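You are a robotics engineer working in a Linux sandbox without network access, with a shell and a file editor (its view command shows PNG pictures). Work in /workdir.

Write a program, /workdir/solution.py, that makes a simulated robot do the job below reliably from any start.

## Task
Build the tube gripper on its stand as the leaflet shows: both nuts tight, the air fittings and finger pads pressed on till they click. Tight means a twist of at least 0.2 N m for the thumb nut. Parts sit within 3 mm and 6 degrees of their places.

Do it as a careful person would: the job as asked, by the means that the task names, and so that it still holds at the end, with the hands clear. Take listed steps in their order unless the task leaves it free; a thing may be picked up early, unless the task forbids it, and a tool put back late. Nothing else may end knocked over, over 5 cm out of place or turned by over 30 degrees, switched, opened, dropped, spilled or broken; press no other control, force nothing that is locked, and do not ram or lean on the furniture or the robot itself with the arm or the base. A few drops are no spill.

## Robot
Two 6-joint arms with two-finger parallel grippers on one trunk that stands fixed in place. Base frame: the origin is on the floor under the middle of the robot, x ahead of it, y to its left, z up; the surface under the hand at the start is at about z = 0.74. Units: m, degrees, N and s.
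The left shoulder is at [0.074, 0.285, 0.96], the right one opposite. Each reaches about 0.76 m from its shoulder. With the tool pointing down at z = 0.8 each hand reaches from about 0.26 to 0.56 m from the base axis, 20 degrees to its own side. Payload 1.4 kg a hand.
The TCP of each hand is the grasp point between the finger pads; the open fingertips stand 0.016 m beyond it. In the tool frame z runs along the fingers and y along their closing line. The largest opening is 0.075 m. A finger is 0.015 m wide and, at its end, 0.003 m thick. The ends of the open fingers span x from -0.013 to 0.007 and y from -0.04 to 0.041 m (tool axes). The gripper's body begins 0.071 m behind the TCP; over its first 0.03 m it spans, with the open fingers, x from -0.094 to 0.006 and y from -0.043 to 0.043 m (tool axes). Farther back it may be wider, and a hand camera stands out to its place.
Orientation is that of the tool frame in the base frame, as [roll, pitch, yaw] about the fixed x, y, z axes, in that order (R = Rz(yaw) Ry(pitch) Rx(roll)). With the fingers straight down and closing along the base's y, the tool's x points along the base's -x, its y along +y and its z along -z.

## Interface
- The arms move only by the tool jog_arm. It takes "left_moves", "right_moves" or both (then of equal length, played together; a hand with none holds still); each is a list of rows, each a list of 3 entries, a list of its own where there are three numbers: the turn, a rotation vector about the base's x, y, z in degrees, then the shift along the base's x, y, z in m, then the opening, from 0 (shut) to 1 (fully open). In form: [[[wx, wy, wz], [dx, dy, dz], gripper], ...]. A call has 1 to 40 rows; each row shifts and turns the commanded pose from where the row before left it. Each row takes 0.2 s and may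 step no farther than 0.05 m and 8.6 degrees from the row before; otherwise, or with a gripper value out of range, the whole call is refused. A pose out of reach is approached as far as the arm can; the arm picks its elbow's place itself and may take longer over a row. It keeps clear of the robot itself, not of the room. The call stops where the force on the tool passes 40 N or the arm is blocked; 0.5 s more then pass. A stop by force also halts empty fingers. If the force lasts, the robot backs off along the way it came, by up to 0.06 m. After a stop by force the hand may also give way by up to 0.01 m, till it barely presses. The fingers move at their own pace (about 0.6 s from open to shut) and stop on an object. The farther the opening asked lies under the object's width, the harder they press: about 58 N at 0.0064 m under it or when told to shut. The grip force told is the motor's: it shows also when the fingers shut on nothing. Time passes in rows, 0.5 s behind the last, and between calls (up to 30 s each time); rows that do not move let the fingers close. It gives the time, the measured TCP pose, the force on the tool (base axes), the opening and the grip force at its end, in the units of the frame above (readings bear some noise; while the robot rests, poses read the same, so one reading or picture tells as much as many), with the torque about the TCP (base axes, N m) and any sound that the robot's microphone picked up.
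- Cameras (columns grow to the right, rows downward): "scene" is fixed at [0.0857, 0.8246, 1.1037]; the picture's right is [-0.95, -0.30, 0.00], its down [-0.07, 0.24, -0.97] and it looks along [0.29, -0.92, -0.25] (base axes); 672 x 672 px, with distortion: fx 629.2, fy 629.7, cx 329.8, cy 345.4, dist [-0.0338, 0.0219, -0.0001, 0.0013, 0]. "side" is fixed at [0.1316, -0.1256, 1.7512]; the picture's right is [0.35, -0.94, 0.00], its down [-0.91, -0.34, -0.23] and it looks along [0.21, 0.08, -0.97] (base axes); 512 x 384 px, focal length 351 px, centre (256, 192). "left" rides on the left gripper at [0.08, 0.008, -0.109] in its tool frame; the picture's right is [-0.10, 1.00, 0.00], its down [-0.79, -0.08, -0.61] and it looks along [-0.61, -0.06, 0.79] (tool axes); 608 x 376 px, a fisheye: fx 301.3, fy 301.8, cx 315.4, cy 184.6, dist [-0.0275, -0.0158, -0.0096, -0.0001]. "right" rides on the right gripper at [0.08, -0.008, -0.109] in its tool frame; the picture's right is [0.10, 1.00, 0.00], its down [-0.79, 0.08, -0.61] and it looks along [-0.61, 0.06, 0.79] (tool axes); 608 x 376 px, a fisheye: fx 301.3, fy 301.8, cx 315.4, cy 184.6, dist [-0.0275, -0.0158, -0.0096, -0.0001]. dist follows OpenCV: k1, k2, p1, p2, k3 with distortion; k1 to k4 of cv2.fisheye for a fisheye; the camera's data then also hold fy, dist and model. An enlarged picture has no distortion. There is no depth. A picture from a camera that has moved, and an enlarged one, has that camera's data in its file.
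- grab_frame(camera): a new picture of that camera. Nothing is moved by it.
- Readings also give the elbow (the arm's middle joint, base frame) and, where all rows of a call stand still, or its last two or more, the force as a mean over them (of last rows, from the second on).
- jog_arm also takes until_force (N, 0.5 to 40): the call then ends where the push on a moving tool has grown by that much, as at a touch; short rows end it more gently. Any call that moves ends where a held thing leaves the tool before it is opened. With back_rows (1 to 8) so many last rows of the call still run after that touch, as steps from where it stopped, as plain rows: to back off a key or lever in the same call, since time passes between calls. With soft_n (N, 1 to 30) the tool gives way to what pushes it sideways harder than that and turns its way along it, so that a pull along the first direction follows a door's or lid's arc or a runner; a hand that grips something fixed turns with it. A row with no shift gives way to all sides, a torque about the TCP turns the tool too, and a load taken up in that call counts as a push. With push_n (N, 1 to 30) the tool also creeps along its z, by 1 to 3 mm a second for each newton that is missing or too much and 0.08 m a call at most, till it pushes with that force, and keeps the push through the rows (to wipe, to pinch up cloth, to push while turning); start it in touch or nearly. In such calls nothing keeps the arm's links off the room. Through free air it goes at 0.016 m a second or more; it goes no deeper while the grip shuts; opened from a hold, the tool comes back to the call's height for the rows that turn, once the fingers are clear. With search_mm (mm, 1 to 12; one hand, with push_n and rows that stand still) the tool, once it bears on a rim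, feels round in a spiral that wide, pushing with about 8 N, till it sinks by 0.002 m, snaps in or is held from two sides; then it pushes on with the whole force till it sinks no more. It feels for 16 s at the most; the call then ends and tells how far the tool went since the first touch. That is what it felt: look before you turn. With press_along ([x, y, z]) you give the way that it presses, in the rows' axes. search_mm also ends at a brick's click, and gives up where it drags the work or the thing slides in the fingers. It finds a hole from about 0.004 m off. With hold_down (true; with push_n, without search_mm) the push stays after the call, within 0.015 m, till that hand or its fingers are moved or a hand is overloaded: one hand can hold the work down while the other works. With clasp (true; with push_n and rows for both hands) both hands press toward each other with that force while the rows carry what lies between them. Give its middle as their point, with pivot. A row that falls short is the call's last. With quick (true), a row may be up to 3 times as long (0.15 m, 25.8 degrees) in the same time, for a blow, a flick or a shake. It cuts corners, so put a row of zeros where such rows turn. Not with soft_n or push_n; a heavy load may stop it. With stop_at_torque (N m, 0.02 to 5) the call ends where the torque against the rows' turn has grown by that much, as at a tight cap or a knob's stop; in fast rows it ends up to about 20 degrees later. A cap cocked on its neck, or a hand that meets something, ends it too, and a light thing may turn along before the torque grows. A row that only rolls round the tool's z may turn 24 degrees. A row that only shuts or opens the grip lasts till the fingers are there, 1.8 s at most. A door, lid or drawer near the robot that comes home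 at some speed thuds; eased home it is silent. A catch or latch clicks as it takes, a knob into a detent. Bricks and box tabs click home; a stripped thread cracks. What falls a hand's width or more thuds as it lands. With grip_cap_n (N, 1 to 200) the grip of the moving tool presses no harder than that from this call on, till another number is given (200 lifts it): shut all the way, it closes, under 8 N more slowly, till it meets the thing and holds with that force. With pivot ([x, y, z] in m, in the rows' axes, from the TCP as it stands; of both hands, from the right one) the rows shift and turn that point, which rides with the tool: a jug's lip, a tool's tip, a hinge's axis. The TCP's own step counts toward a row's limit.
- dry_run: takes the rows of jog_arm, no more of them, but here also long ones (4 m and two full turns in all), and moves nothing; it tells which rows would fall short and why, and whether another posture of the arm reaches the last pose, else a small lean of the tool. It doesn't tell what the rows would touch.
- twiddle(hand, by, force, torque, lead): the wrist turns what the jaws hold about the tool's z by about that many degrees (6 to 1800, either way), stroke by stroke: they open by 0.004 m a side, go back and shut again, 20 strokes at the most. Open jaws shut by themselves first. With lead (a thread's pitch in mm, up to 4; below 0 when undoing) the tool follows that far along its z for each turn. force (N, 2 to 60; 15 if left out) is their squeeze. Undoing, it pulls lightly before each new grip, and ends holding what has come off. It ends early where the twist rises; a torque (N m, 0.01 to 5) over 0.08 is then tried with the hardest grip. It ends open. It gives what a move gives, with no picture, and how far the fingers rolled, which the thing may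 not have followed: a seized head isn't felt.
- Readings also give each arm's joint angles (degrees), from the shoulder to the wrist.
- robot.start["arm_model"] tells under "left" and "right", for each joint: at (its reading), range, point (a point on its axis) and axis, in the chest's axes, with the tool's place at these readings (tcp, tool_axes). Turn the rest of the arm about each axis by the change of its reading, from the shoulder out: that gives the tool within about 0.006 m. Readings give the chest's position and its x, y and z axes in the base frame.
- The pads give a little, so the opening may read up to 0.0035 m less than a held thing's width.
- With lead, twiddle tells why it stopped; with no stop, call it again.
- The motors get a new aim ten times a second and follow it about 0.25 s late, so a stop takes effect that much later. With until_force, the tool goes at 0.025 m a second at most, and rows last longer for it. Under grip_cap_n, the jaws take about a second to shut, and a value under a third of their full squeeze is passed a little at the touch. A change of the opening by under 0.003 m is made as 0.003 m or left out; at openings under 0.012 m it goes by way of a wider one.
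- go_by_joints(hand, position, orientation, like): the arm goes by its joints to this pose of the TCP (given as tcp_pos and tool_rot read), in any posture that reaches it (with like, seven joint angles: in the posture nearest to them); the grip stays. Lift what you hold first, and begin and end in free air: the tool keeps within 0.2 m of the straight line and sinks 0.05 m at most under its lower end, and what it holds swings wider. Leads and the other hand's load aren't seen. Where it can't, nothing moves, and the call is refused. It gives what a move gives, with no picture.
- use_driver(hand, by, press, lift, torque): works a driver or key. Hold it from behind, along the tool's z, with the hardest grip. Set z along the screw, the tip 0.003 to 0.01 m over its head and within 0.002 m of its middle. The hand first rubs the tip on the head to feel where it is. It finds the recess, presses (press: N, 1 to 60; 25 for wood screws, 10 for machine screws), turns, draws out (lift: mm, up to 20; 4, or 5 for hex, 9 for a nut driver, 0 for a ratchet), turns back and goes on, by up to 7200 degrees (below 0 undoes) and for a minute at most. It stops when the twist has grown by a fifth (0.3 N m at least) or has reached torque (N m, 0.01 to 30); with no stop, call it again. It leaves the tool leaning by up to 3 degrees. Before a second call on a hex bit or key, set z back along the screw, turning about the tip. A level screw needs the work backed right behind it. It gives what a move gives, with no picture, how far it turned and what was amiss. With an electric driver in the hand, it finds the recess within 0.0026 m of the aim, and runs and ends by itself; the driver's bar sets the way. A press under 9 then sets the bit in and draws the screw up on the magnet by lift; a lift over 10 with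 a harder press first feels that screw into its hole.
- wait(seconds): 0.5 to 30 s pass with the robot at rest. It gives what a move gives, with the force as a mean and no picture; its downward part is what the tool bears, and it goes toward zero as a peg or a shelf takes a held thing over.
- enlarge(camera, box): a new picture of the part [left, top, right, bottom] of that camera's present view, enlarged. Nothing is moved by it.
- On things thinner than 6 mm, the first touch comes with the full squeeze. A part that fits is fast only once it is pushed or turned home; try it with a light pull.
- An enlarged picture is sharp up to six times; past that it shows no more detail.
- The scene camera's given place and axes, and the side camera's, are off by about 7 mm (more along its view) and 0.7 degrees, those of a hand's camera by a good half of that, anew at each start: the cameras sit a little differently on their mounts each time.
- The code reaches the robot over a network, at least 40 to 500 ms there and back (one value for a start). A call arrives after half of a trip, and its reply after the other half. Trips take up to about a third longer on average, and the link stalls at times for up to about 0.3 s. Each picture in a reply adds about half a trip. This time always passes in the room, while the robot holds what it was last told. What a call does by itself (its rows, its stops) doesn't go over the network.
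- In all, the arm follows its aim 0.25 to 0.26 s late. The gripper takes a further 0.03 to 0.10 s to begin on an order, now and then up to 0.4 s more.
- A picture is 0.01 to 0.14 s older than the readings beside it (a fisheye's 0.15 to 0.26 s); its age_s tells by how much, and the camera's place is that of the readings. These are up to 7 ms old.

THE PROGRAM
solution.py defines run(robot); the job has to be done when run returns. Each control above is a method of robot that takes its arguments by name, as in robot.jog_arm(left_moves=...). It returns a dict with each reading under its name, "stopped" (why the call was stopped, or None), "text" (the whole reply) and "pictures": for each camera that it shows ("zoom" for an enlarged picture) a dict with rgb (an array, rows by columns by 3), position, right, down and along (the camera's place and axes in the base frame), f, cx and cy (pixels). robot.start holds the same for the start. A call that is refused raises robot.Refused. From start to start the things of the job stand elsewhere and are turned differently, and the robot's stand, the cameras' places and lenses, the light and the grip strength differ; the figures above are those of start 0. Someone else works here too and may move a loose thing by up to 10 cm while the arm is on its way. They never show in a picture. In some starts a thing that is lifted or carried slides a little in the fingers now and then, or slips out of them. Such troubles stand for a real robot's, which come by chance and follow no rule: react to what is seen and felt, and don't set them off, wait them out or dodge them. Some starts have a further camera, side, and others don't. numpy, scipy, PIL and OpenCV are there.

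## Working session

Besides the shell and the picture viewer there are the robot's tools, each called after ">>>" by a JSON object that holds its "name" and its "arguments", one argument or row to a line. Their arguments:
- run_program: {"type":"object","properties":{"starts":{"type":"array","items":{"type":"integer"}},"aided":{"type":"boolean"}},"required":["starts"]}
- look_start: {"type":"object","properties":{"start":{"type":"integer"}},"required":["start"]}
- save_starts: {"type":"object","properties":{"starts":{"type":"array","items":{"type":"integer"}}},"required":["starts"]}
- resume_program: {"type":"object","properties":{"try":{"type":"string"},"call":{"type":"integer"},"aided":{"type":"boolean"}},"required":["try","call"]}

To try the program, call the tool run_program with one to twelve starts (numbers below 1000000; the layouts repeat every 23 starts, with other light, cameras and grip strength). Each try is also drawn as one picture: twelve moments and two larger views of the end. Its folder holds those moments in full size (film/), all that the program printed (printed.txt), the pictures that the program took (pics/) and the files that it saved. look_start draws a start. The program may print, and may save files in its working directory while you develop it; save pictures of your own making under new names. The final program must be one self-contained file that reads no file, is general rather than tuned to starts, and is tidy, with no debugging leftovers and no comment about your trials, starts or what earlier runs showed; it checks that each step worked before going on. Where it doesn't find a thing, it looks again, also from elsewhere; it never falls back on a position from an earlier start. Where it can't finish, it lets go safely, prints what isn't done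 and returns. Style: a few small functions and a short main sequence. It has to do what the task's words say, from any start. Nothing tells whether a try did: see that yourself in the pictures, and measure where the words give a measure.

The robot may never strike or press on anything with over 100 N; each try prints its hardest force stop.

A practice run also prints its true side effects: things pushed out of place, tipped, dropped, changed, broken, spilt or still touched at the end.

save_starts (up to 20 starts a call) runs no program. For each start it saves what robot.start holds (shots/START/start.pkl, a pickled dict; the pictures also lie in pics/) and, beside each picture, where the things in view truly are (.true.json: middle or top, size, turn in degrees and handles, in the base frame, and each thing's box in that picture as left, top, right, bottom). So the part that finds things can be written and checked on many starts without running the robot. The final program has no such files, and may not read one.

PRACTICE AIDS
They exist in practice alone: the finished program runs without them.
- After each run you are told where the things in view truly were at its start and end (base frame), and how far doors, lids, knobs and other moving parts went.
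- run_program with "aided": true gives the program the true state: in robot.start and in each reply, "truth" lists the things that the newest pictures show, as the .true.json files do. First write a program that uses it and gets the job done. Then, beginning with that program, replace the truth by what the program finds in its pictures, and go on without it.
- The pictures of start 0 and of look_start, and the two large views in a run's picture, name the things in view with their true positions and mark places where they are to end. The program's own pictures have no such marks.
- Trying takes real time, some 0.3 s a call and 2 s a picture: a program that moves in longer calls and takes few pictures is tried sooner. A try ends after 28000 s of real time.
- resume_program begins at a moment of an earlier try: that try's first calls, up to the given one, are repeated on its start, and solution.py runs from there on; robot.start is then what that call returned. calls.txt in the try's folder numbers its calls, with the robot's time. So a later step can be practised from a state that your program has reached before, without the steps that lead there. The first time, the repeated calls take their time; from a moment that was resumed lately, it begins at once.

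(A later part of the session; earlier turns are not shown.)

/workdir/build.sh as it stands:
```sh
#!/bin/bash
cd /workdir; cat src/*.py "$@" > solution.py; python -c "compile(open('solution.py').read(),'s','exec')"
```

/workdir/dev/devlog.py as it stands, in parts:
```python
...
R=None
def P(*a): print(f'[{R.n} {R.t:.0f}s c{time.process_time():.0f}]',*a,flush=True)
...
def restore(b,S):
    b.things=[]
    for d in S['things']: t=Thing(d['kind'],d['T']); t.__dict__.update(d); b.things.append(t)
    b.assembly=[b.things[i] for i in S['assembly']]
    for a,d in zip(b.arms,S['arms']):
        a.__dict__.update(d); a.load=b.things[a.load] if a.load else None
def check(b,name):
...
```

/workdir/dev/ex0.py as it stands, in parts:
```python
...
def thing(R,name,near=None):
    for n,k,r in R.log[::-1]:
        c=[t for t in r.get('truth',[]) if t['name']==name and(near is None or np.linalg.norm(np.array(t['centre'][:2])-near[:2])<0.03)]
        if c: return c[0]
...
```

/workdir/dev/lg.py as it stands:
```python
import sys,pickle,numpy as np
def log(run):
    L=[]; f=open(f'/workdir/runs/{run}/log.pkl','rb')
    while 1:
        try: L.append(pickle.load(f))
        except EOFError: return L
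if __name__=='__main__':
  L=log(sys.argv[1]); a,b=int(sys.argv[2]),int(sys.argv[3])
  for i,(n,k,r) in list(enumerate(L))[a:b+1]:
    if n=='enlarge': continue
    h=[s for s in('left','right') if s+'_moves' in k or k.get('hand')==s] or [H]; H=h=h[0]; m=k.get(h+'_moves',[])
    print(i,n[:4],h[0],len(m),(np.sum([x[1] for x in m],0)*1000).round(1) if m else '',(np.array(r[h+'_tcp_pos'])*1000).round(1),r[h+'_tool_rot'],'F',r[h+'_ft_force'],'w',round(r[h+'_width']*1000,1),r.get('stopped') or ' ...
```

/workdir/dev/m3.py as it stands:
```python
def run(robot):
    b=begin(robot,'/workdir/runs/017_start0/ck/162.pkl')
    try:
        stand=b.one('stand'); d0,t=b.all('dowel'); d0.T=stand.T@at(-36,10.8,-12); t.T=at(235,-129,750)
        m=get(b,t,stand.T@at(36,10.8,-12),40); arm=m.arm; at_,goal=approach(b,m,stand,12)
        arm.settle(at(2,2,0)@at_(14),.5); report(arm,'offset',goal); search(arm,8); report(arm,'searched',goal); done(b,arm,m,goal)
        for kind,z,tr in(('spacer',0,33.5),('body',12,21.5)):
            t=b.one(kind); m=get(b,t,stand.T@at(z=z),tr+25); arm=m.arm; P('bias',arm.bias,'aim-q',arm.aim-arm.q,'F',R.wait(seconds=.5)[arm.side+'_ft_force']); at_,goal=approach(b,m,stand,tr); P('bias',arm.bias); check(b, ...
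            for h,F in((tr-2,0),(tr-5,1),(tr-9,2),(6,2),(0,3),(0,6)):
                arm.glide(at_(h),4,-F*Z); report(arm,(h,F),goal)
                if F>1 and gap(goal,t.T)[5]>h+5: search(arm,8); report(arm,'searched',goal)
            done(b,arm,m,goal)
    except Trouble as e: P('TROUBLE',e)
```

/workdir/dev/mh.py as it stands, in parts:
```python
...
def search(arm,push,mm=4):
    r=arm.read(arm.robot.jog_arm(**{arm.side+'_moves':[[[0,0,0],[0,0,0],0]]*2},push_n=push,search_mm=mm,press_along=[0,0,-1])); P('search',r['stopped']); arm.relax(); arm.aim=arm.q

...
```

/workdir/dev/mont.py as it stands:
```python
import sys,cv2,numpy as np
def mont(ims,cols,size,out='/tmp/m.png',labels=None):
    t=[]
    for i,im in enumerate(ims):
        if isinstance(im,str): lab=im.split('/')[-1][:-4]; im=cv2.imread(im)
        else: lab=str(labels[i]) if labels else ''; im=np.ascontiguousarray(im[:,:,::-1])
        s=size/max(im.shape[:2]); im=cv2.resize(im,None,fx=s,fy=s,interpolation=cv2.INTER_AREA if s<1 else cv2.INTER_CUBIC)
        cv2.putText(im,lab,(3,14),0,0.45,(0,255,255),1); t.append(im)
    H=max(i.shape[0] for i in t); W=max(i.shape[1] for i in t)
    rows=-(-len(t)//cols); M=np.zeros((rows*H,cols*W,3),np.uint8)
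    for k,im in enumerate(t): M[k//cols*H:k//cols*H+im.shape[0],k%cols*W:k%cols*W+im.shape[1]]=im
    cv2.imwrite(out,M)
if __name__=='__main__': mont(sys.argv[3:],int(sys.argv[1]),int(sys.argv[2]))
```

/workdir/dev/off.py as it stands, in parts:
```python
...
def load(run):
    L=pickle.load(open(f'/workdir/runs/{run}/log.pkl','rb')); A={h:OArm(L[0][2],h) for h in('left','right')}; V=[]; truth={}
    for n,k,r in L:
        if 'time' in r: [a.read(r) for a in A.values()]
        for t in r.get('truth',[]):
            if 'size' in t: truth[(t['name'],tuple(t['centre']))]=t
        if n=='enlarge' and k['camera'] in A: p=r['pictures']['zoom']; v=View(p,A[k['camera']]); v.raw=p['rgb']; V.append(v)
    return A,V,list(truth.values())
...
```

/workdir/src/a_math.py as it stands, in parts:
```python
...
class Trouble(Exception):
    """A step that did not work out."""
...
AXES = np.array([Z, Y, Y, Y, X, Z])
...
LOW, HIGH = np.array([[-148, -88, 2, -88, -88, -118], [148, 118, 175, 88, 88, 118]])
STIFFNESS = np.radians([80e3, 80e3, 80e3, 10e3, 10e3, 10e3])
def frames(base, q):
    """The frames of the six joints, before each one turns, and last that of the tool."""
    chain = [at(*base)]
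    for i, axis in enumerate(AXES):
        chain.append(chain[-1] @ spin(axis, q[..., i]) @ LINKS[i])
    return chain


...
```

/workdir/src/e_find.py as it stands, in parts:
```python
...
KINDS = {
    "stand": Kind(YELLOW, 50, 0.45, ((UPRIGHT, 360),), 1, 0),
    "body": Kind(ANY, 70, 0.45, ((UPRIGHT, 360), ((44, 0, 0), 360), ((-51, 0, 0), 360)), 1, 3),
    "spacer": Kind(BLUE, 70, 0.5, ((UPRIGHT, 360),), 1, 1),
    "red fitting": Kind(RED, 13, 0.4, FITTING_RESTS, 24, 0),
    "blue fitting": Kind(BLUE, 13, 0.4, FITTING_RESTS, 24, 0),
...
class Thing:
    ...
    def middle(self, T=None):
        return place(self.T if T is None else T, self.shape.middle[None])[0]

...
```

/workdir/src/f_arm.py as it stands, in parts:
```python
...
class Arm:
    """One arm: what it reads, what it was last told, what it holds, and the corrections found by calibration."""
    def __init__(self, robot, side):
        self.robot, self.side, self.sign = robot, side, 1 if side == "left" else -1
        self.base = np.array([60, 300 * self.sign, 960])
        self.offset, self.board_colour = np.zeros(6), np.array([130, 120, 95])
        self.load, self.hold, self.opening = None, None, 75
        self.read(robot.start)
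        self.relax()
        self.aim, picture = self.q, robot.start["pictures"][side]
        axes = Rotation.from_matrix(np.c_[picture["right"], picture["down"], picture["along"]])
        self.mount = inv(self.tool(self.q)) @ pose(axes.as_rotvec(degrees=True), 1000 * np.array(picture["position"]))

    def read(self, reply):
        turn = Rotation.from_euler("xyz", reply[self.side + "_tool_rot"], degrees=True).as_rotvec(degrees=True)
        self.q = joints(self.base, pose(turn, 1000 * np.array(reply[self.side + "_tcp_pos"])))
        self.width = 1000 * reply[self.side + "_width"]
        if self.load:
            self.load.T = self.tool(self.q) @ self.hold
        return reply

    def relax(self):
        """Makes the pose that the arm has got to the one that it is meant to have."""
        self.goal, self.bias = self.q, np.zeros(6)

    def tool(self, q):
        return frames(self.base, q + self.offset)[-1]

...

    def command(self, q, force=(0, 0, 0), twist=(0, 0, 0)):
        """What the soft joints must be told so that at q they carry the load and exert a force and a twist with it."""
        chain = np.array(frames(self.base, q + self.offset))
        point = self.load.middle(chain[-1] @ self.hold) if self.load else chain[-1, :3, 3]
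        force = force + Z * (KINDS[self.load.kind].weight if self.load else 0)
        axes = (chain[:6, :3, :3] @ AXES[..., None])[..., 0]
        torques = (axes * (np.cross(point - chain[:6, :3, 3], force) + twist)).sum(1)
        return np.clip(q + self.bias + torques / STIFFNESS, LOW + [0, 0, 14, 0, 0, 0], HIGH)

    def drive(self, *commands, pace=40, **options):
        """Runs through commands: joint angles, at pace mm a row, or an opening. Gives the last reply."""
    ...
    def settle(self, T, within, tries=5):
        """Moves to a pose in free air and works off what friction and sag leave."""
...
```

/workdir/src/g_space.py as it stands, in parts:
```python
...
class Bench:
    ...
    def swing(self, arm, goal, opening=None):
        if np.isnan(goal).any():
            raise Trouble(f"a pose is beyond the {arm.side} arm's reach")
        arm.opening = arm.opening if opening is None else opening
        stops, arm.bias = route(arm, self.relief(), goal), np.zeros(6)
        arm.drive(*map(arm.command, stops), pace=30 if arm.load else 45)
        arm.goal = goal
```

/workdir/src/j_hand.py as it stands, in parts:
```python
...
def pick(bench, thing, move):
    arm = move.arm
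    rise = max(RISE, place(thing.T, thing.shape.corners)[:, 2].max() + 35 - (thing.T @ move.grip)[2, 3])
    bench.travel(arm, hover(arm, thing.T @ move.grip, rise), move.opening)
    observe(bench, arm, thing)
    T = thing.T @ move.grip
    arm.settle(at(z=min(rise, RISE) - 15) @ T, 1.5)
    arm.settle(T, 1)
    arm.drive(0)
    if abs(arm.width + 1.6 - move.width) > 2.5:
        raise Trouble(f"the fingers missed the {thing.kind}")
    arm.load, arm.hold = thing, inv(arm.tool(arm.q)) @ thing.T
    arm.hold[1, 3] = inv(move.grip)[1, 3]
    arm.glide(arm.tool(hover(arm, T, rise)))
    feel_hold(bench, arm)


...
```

View /tmp/m.png

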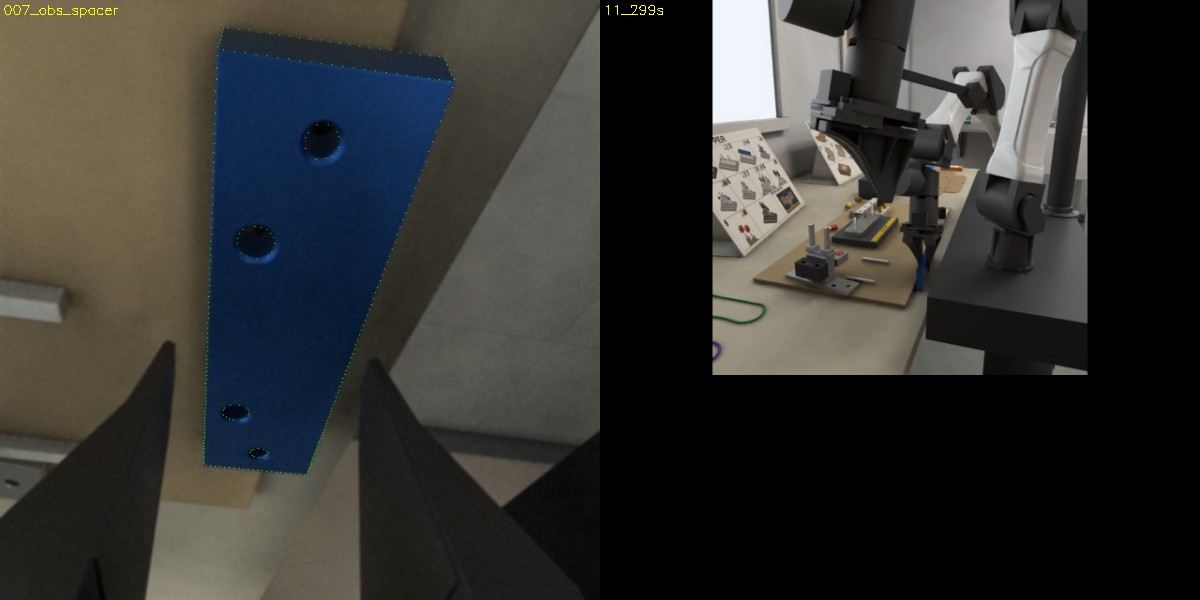

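```bash
cd /workdir; python - <<'E'
s=open('src/f_arm.py').read()
s=s.replace('''    def command(self, q, force=(0, 0, 0), twist=(0, 0, 0)):
        """What the soft joints must be told so that at q they carry the load and exert a force and a twist with it."""
        chain = np.array(frames(self.base, q + self.offset))
        point = self.load.middle(chain[-1] @ self.hold) if self.load else chain[-1, :3, 3]
        force = force + Z * (KINDS[self.load.kind].weight if self.load else 0)
        axes = (chain[:6, :3, :3] @ AXES[..., None])[..., 0]
        torques = (axes * (np.cross(point - chain[:6, :3, 3], force) + twist)).sum(1)
        return np.clip(q + self.bias + torques / STIFFNESS, LOW + [0, 0, 14, 0, 0, 0], HIGH)
''','''    def strain(self, q, point, force, twist):
        """How far the soft joints give to a force at a point and a twist."""
        chain = np.array(frames(self.base, q + self.offset))
        axes = (chain[:6, :3, :3] @ AXES[..., None])[..., 0]
        return (axes * (np.cross(point - chain[:6, :3, 3], force) + twist)).sum(1) / STIFFNESS

    def command(self, q, force=(0, 0, 0), twist=(0, 0, 0)):
        """What the joints must be told so that at q they carry the load and exert a force and a twist with it."""
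        point = self.load.middle(self.tool(q) @ self.hold) if self.load else self.tool(q)[:3, 3]
        force = force + Z * (KINDS[self.load.kind].weight if self.load else 0)
        return np.clip(q + self.bias + self.strain(q, point, force, twist), LOW + [0, 0, 14, 0, 0, 0], HIGH)

    def take_over(self):
        """After the robot has steered by itself, estimates from the force what the joints were last told."""
        reply = self.read(self.robot.wait(seconds=1))
        force, twist = np.array(reply[self.side + "_ft_force"]), 1000 * np.array(reply[self.side + "_wrist_torque"])
        self.aim, self.adrift = self.q - self.strain(self.q, self.tool(self.q)[:3, 3], force, twist), True
        self.relax()

    def anchor(self):
        """In free air, makes sure again of what the joints are told."""
        reply = self.read(self.robot.wait(seconds=0.5))
        self.aim, self.adrift = self.q, False
        self.read(self.robot.go_by_joints(hand=self.side, position=reply[self.side + "_tcp_pos"],
                                          orientation=reply[self.side + "_tool_rot"], like=reply[self.side + "_joint angles"]))
''')
s=s.replace("self.load, self.hold, self.opening = None, None, 75","self.load, self.hold, self.opening, self.adrift = None, None, 75, False")
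s=s.replace('''                self.relax()
                self.aim = self.q
''','''                self.take_over()
''')
open('src/f_arm.py','w').write(s)
s=open('src/g_space.py').read()
s=s.replace('''        arm.opening = arm.opening if opening is None else opening
''','''        if arm.adrift:
            arm.anchor()
        arm.opening = arm.opening if opening is None else opening
''')
open('src/g_space.py','w').write(s)
s=open('src/j_hand.py').read()
s=s.replace('''    arm.settle(T, 1)
    arm.drive(0)
''','''    arm.settle(T, 1, 3)
    if norm((arm.tool(arm.q) - T)[:3, 3]) > 3.5:
        raise Trouble(f"the fingers do not get down beside the {thing.kind}")
    arm.drive(0)
''')
open('src/j_hand.py','w').write(s)
s=open('dev/mh.py').read()
s=s.replace("arm.relax(); arm.aim=arm.q","arm.take_over(); P('aim-q',arm.aim-arm.q); arm.drive(arm.command(arm.q)); P('F after',R.wait(seconds=1)[arm.side+'_ft_force'])")
open('dev/mh.py','w').write(s)
s=open('dev/devlog.py').read()
s=s.replace("        a.__dict__.update(d); a.load","        a.adrift=False; a.__dict__.update(d); a.load")
s+='''
_anchor=Arm.anchor
def anchor(a):
    e=a.aim-a.q; _anchor(a); P('anchor before',e,'after',a.aim-a.q)
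Arm.anchor=anchor
'''
open('dev/devlog.py','w').write(s)
E
./build.sh dev/devlog.py dev/mh.py dev/m3.py
```

```text
(no output)
```

>>> {"name": "resume_program", "arguments": {
  "try": "017_start0",
  "call": 162
}}

```text
start 0: the program ran to its end; ended at 366 s after 117 calls; force stops 0; side effects: none; picture: runs/020_start0/film.png
truly, at the start (base frame, m): gripper stand middle [0.416, 0.0, 0.782], turned -89.0 degrees; spacer plate middle [0.238, 0.156, 0.756], turned -87.0 degrees; gripper body middle [0.406, 0.265, 0.81], turned -9.0 degrees; dowel pin middle [0.244, -0.126, 0.766], turned -75.0 degrees; jaw sensor middle [0.427, -0.135, 0.772], turned -89.0 degrees; gripper finger middle [0.456, -0.218, 0.767], turned 114.0 degrees; dowel pin middle [0.472, -0.125, 0.766], turned -111.0 degrees; jaw sensor middle [0.428, -0.18, 0.772], turned -89.0 degrees; gripper finger middle [0.246, -0.181, 0.767], turned 126.0 degrees; thumb nut middle [0.562, -0.2, 0.752], turned 111.0 degrees; red air fitting middle [0.518, 0.017, 0.757], turned -127.0 degrees; finger pad middle [0.319, -0.224, 0.758], turned 30.0 degrees; thumb nut middle [0.552, -0.259, 0.758], turned 7.0 degrees; blue air fitting middle [0.508, -0.107, 0.757], turned -63.0 degrees; finger pad middle [0.268, -0.01, 0.758], turned 122.0 degrees; beige kit board middle [0.391, 0.0, 0.752], turned -89.0 degrees
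truly, at the end (base frame, m): gripper stand middle [0.416, 0.0, 0.782], turned -89.0 degrees; spacer plate middle [0.426, 0.0, 0.787], turned -89.0 degrees; gripper body middle [0.42, 0.0, 0.853], turned -89.0 degrees; dowel pin middle [0.468, -0.008, 0.785], turned -28.0 degrees; jaw sensor middle [0.428, -0.135, 0.772], turned -89.0 degrees; gripper finger middle [0.456, -0.218, 0.767], turned 114.0 degrees; dowel pin middle [0.437, 0.036, 0.785], turned -94.0 degrees; jaw sensor middle [0.428, -0.18, 0.772], turned -89.0 degrees; gripper finger middle [0.246, -0.181, 0.767], turned 126.0 degrees; thumb nut middle [0.562, -0.2, 0.752], turned 112.0 degrees; red air fitting middle [0.519, 0.016, 0.758], turned -48.0 degrees; finger pad middle [0.319, -0.224, 0.758], turned 26.0 degrees; thumb nut middle [0.552, -0.259, 0.758], turned 7.0 degrees; blue air fitting middle [0.509, -0.106, 0.758], turned 17.0 degrees; finger pad middle [0.268, -0.01, 0.758], turned 120.0 degrees; beige kit board middle [0.391, 0.0, 0.752], turned -89.0 degrees
truly, parts that move: brown mailer left front ear turns from 90 (shut) to 0 (open) degrees: -0 at the start, -0 to -0 on the way, -0 at the end
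 -1.5] w 43.7
[73 314s c3]     (28.5, 1) part-goal turn [ 0.4  0.3 -0.1] shift [ 0.4  0.3 30. ] F [3.4, 3.3, -1.9] w 43.7
[74 315s c3]     (24.5, 2) part-goal turn [ 0.3  0.3 -0.1] shift [ 1.3  0.3 24.9] F [-7.8, -4.9, -2.2] w 43.7
[75 316s c3]     (6, 2) part-goal turn [0.2 0.1 0.2] shift [-0.6 -1.5  6.4] F [-1.8, -3.4, 0.0] w 43.7
[76 317s c3]     (0, 3) part-goal turn [0.1 0.1 0.1] shift [ 0.1 -0.9 -0.5] F [-0.6, -0.6, 0.1] w 43.7
[77 319s c3]     (0, 6) part-goal turn [0.  0.1 0. ] shift [ 1.1 -0.4 -1. ] F [3.3, 2.2, 1.4] w 43.7
[81 322s c3] done spacer v 12 sup 0.89 [-0.3 -0.2  0.1  0.4 -0.8 -1.2]
[81 322s c3] CHECK spacer 243
[81 322s c4] plan body left w 42.0 open 58.0 58.0 tilt 15.0 15.0 q [ -5.  22. 109.  47. -16. -87.] [-40.  43.  64.  60. -11. -40.] final
[85 331s c4]   observe body v 13 sup 0.68 col 0.86 turn [ 0.2  0.1 -0. ] shift [-1.1 -1.4  4.3] sd [0.14 0.11 0.12 0.14 0.18 0.3 ]
[92 339s c4]   feel_hold body v 14 sup 0.64 col 0.86 turn [-0.1 -0.   0.2] shift [-1.9 -0.2  4.3] sd [0.14 0.11 0.12 0.15 0.19 0.23]
[93 341s c4] bias [ 0.23  0.19  0.36 -0.3  -0.04 -0.01] aim-q [ 0.28 -1.34 -1.4   0.34 -0.18  0.31] F [0.2, 0.0, -4.9]
[96 345s c4]   observe stand v 15 sup 0.80 col 0.71 turn [-0.6 -0.1  0.1] shift [ 1.7 -1.6 -0.2] sd [0.24 0.32 0.08 0.24 0.08 0.3 ]
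[102 351s c4]   feel_hold body v 16 sup 0.69 col 0.88 turn [ 0.1  0.  -0. ] shift [-0.  -0.   0.2] sd [0.13 0.1  0.12 0.14 0.18 0.22]
[104 352s c4]   observe stand v 17 sup 0.78 col 0.76 turn [-0.4 -0.2  0.2] shift [ 1.1  0.6 -0.1] sd [0.23 0.32 0.08 0.25 0.08 0.3 ]
[107 355s c4]     above part-goal turn [ 0.1 -0.1  0. ] shift [ 0.4  0.4 24. ] F [0.6, -0.1, -5.0] w 41.9
[107 355s c4] bias [ 0.13 -0.37 -0.54  0.13  0.03  0.19]
[107 355s c4] CHECK above 269
[108 356s c4]     (19.5, 0) part-goal turn [-0.2  0.2 -0.1] shift [-0.5 -1.8 19.4] F [-8.4, 7.7, -7.8] w 41.9
[109 357s c4]     (16.5, 1) part-goal turn [-0.4  0.2 -0.1] shift [-0.7 -2.  14.2] F [-9.1, 8.2, -7.4] w 41.9
[110 358s c4]     (12.5, 2) part-goal turn [-0.4  0.2 -0.2] shift [ 0.1 -2.5  8.9] F [7.5, -5.6, -3.4] w 41.9
[111 360s c4]     (6, 2) part-goal turn [-0.4  0.3 -0. ] shift [-0.8 -1.5  3. ] F [1.4, -1.7, -3.9] w 41.9
[112 361s c4]     (0, 3) part-goal turn [-0.2  0.2 -0.3] shift [ 0.6 -2.1  1.6] F [8.8, -5.3, 0.4] w 41.9
[113 362s c4]     (0, 6) part-goal turn [-0.2  0.1 -0.2] shift [-0.5 -1.5  0.5] F [4.0, -3.3, 3.8] w 41.9
[117 365s c4] done body v 18 sup 0.73 [ 0.7 -0.5 -0.2  0.7 -2.4 -0.5]
[117 365s c4] CHECK body 279
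```

```bash
cd /workdir; head -32 runs/020_start0/printed.txt | cut -c1-190 | tail -27; python dev/lg.py 020_start0 30 46
```

```text
[24 245s c2]   observe stand v 5 sup 0.73 col 0.87 turn [-0.2 -0.1  0.1] shift [-0.1  0.1  0.2] sd [0.16 0.14 0.08 0.09 0.09 0.23]
[29 250s c2]     above part-goal turn [-0.4 -0.1  0. ] shift [ 0.4 -0.3 15.6] F [-5.9, -6.9, 1.1] w 6.4
[35 255s c2]     offset part-goal turn [-0.2  0.1  0. ] shift [ 1.8 -0.  14.8] F [-5.5, -4.4, 3.6] w 6.4
[36 272s c2]    > the right tool went since the first touch: [0.0004, -0.0002, -0.0001]
[36 272s c2] search None
[37 274s c2] aim-q [-0.29  3.57  2.15  1.04 -2.48  0.42]
[39 277s c2] F after [-2.3, -1.4, 0.8]
[39 277s c2]     searched part-goal turn [-1.7 -6.3  1. ] shift [20.2 -5.7 20.5] F [-2.3, -1.4, 0.8] w 6.7
[43 281s c2] done dowel v 6 sup 0.48 [ 1.1  1.3  0.1  3.3 -3.3 -4.2]
[43 281s c2] CHECK dowel 205
[43 281s c2] plan spacer right w 44 open 55.0 60.0 tilt 15.0 15.0 q [ 69.  55.  72.  37.  -7. -21.] [ 39.  48.  77.  43. -13. -49.] final
[45 284s c2] anchor before [-0.08 -0.92  0.4   4.1  -0.52  0.9 ] after [ 0.03  0.09 -0.26  0.19  0.1  -0.  ]
[48 288s c2]   observe spacer v 7 sup 0.85 col 0.97 turn [-1.2  0.6  0.3] shift [0.8 1.1 0.2] sd [0.56 0.14 0.06 0.09 0.11 0.19]
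[56 296s c2]   feel_hold spacer v 8 sup 0.78 col 0.98 turn [ 0.4  0.2 -0.2] shift [ 0.4 -0.  -0. ] sd [0.37 0.09 0.07 0.08 0.1  0.13]
[57 298s c2] bias [-0.19 -0.01  0.8  -0.71 -0.4  -0.21] aim-q [-0.05 -1.15 -0.5   0.04 -0.3  -0.15] F [0.6, 1.1, -2.7]
[60 302s c3]   observe stand v 9 sup 0.74 col 0.70 turn [ 0.3  0.2 -0. ] shift [0.  1.3 1.3] sd [0.23 0.17 0.07 0.07 0.13 0.27]
[63 304s c3]   feel_hold spacer v 10 sup 0.78 col 0.99 turn [ 0.2 -0.1 -0. ] shift [ 0.1 -0.2 -0.3] sd [0.36 0.09 0.07 0.08 0.1  0.13]
[65 306s c3]   observe stand v 11 sup 0.77 col 0.70 turn [0.2 0.1 0.1] shift [-0.6  0.3 -0. ] sd [0.21 0.17 0.07 0.07 0.12 0.26]
[71 312s c3]     above part-goal turn [ 0.1 -0.   0. ] shift [ 0.4  0.2 36.7] F [3.2, 2.3, -3.3] w 43.7
[71 312s c3] bias [-0.   -1.1   0.41 -0.6   0.03 -0.03]
[71 312s c3] CHECK above 233
[72 313s c3]     (31.5, 0) part-goal turn [ 0.3  0.2 -0.1] shift [ 0.6  1.5 33.4] F [-6.1, -4.6, -1.5] w 43.7
[73 314s c3]     (28.5, 1) part-goal turn [ 0.4  0.3 -0.1] shift [ 0.4  0.3 30. ] F [3.4, 3.3, -1.9] w 43.7
[74 315s c3]     (24.5, 2) part-goal turn [ 0.3  0.3 -0.1] shift [ 1.3  0.3 24.9] F [-7.8, -4.9, -2.2] w 43.7
[75 316s c3]     (6, 2) part-goal turn [0.2 0.1 0.2] shift [-0.6 -1.5  6.4] F [-1.8, -3.4, 0.0] w 43.7
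[76 317s c3]     (0, 3) part-goal turn [0.1 0.1 0.1] shift [ 0.1 -0.9 -0.5] F [-0.6, -0.6, 0.1] w 43.7
[77 319s c3]     (0, 6) part-goal turn [0.  0.1 0. ] shift [ 1.1 -0.4 -1. ] F [3.3, 2.2, 1.4] w 43.7
30 jog_ r 1 [ 2.  2. -1.] [432.1 -24.7 813.8] [-178.8, -1.2, -61.1] F [-3.9, -3.1, 0.5] w 6.4  
31 jog_ r 1 [ 0.8  1.2 -1.4] [432.5 -24.3 814. ] [-178.7, -1.1, -61.1] F [3.6, 3.1, 2.1] w 6.4  
32 jog_ r 1 [ 0.4  0.8 -1.5] [432.1 -23.9 813.7] [-178.6, -1.0, -60.9] F [4.2, 4.3, 3.1] w 6.4  
33 jog_ r 1 [ 0.8  0.5 -1.3] [432.8 -24.5 813.5] [-178.6, -1.0, -61.0] F [0.1, 0.6, 3.7] w 6.4  
34 jog_ r 1 [ 0.2  1.  -1.1] [433.2 -24.7 814. ] [-178.3, -1.1, -61.1] F [2.0, 2.4, 3.4] w 6.4  
35 jog_ r 1 [-0.1  1.1 -1.5] [432.3 -23.9 812.8] [-178.4, -1.0, -61.0] F [-5.5, -4.4, 3.6] w 6.4  
36 jog_ r 2 [0 0 0] [434.  -25.9 812.1] [-175.3, -0.7, -61.0] F [0.9, 2.6, 10.2] w 6.4  
37 wait r 0  [433.9 -25.8 812. ] [-175.3, -0.7, -61.0] F [0.5, 1.5, 11.4] w 6.4  
38 jog_ r 2 [24.1 15.  36.9] [446.6 -16.8 819.2] [-171.8, -0.7, -60.2] F [2.3, 3.4, -0.1] w 6.7  
39 wait r 0  [447.2 -15.8 819. ] [-171.6, -0.7, -60.2] F [-2.3, -1.4, 0.8] w 6.7  
40 jog_ r 3 [12.7  9.   7.2] [461.4  -4.3 825.1] [-167.5, -0.5, -59.5] F [1.1, 0.6, -0.3] w 23.5  
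41 jog_ r 3 [14.6 12.3 51. ] [474.7   7.1 868.8] [-163.9, -0.5, -58.7] F [-0.6, -1.4, -2.0] w 23.5  
42 wait r 0  [474.9   6.8 868.6] [-163.9, -0.5, -58.7] F [-1.1, -1.4, -1.4] w 23.5  
44 wait r 0  [475.    6.9 868.8] [-163.9, -0.5, -58.7] F [-0.2, -0.3, -1.0] w 23.5  
45 go_b r 0  [474.7   6.7 868.3] [-163.9, -0.4, -58.7] F [-1.9, -1.4, -0.8] w 23.5  
46 jog_ r 11 [-245.   155.6  -53.1] [231.8 163.1 818.9] [179.3, 17.5, -88.6] F [0.6, 3.6, -0.7] w 54.5  
```

```bash
cd /workdir; head -6 runs/020_start0/printed.txt | cut -c1-190; python dev/lg.py 020_start0 12 29 | cut -c1-110; rm -f /tmp/m.png; python dev/mont.py 3 560 runs/020_start0/s/00[245]* runs/020_start0/s/01[0167]*
```

```text
[0 218s c1] plan dowel right w 8 open 24.0 24.0 tilt 0.0 0.0 q [ 49.  20. 130.  27.  -1. -25.] [ 41.  50.  74.  54.  -2. -78.] final
[3 224s c1]   observe dowel v 1 sup 0.79 col 1.00 turn [-0.5  0.3  0.6] shift [0.  0.1 0. ] sd [0.16 0.08 2.14 0.05 0.23 0.53]
[14 235s c1]   feel_hold dowel v 2 sup 0.88 col 1.00 turn [ 1.  -0.9 -0.1] shift [ 1.7 -0.2 -0.8] sd [0.15 0.07 1.34 0.03 0.19 0.36]
[17 239s c1]   observe stand v 3 sup 0.71 col 0.82 turn [ 0.1 -0.2 -0.3] shift [ 1.1 -1.4 -0.9] sd [0.18 0.16 0.08 0.09 0.09 0.26]
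[22 243s c1]   feel_hold dowel v 4 sup 0.56 col 1.00 turn [ 1.5  0.  -0.3] shift [ 5.3  0.1 -1. ] sd [0.16 0.07 1.35 0.04 0.2  0.41]
[24 245s c2]   observe stand v 5 sup 0.73 col 0.87 turn [-0.2 -0.1  0.1] shift [-0.1  0.1  0.2] sd [0.16 0.14 0.08 0.09 0.09 0.23]
12 jog_ r 3 [-0.2 -0.3 45.4] [ 237.8 -119.3  824.6] [179.4, 1.6, -105.6] F [1.0, 0.9, -3.0] w 6.7  
13 wait r 0  [ 237.9 -118.3  825.4] [179.4, 1.7, -105.5] F [0.1, 0.6, -0.7] w 6.7  
15 jog_ r 11 [193.6  88.    4. ] [431.  -28.  834.3] [-178.1, 1.1, -61.0] F [-4.4, -4.1, -0.6] w 6.7  
16 wait r 0  [431.1 -27.9 834.4] [-178.0, 1.1, -61.0] F [-1.8, -0.8, 0.5] w 6.4  
18 jog_ r 1 [  0.9  -1.4 -13.8] [431.5 -29.9 820.5] [-178.2, 1.0, -61.1] F [0.4, 0.7, 0.2] w 6.4  
19 jog_ r 1 [ 2.1 -0.4 -1.8] [433.  -30.  816.1] [-178.9, 0.8, -61.3] F [-3.5, -2.9, 0.9] w 6.4  
20 jog_ r 1 [ 0.9 -0.3  1.8] [435.1 -29.3 818.1] [-178.5, 0.5, -61.3] F [6.2, 5.1, -0.3] w 6.4  
21 wait r 0  [435.2 -29.9 817.7] [-178.5, 0.5, -61.3] F [1.3, 2.1, 0.6] w 6.4  
23 wait r 0  [435.2 -29.9 817.7] [-178.6, 0.5, -61.3] F [1.8, 0.1, 0.4] w 6.4  
25 jog_ r 1 [-3.1  5.2 -5.2] [433.3 -26.7 815.3] [-178.2, -0.8, -61.2] F [-4.2, -3.5, 0.3] w 6.4  
26 jog_ r 1 [-1.8  1.2 -1.8] [432.  -24.9 814.4] [-178.1, -0.8, -61.2] F [4.4, 3.4, 1.1] w 6.4  
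27 jog_ r 1 [-0.7 -0.3 -1. ] [431.9 -25.  814.1] [-178.2, -0.8, -61.0] F [0.9, 1.0, 1.6] w 6.4  
28 jog_ r 1 [-0.7 -0.2 -0.8] [432.  -24.9 814.1] [-178.2, -0.8, -61.0] F [1.7, 1.7, 2.9] w 6.4  
29 jog_ r 1 [-0.7 -0.3 -0.8] [431.4 -25.1 813.6] [-178.2, -1.1, -61.0] F [-5.9, -6.9, 1.1] w 6.4  
```

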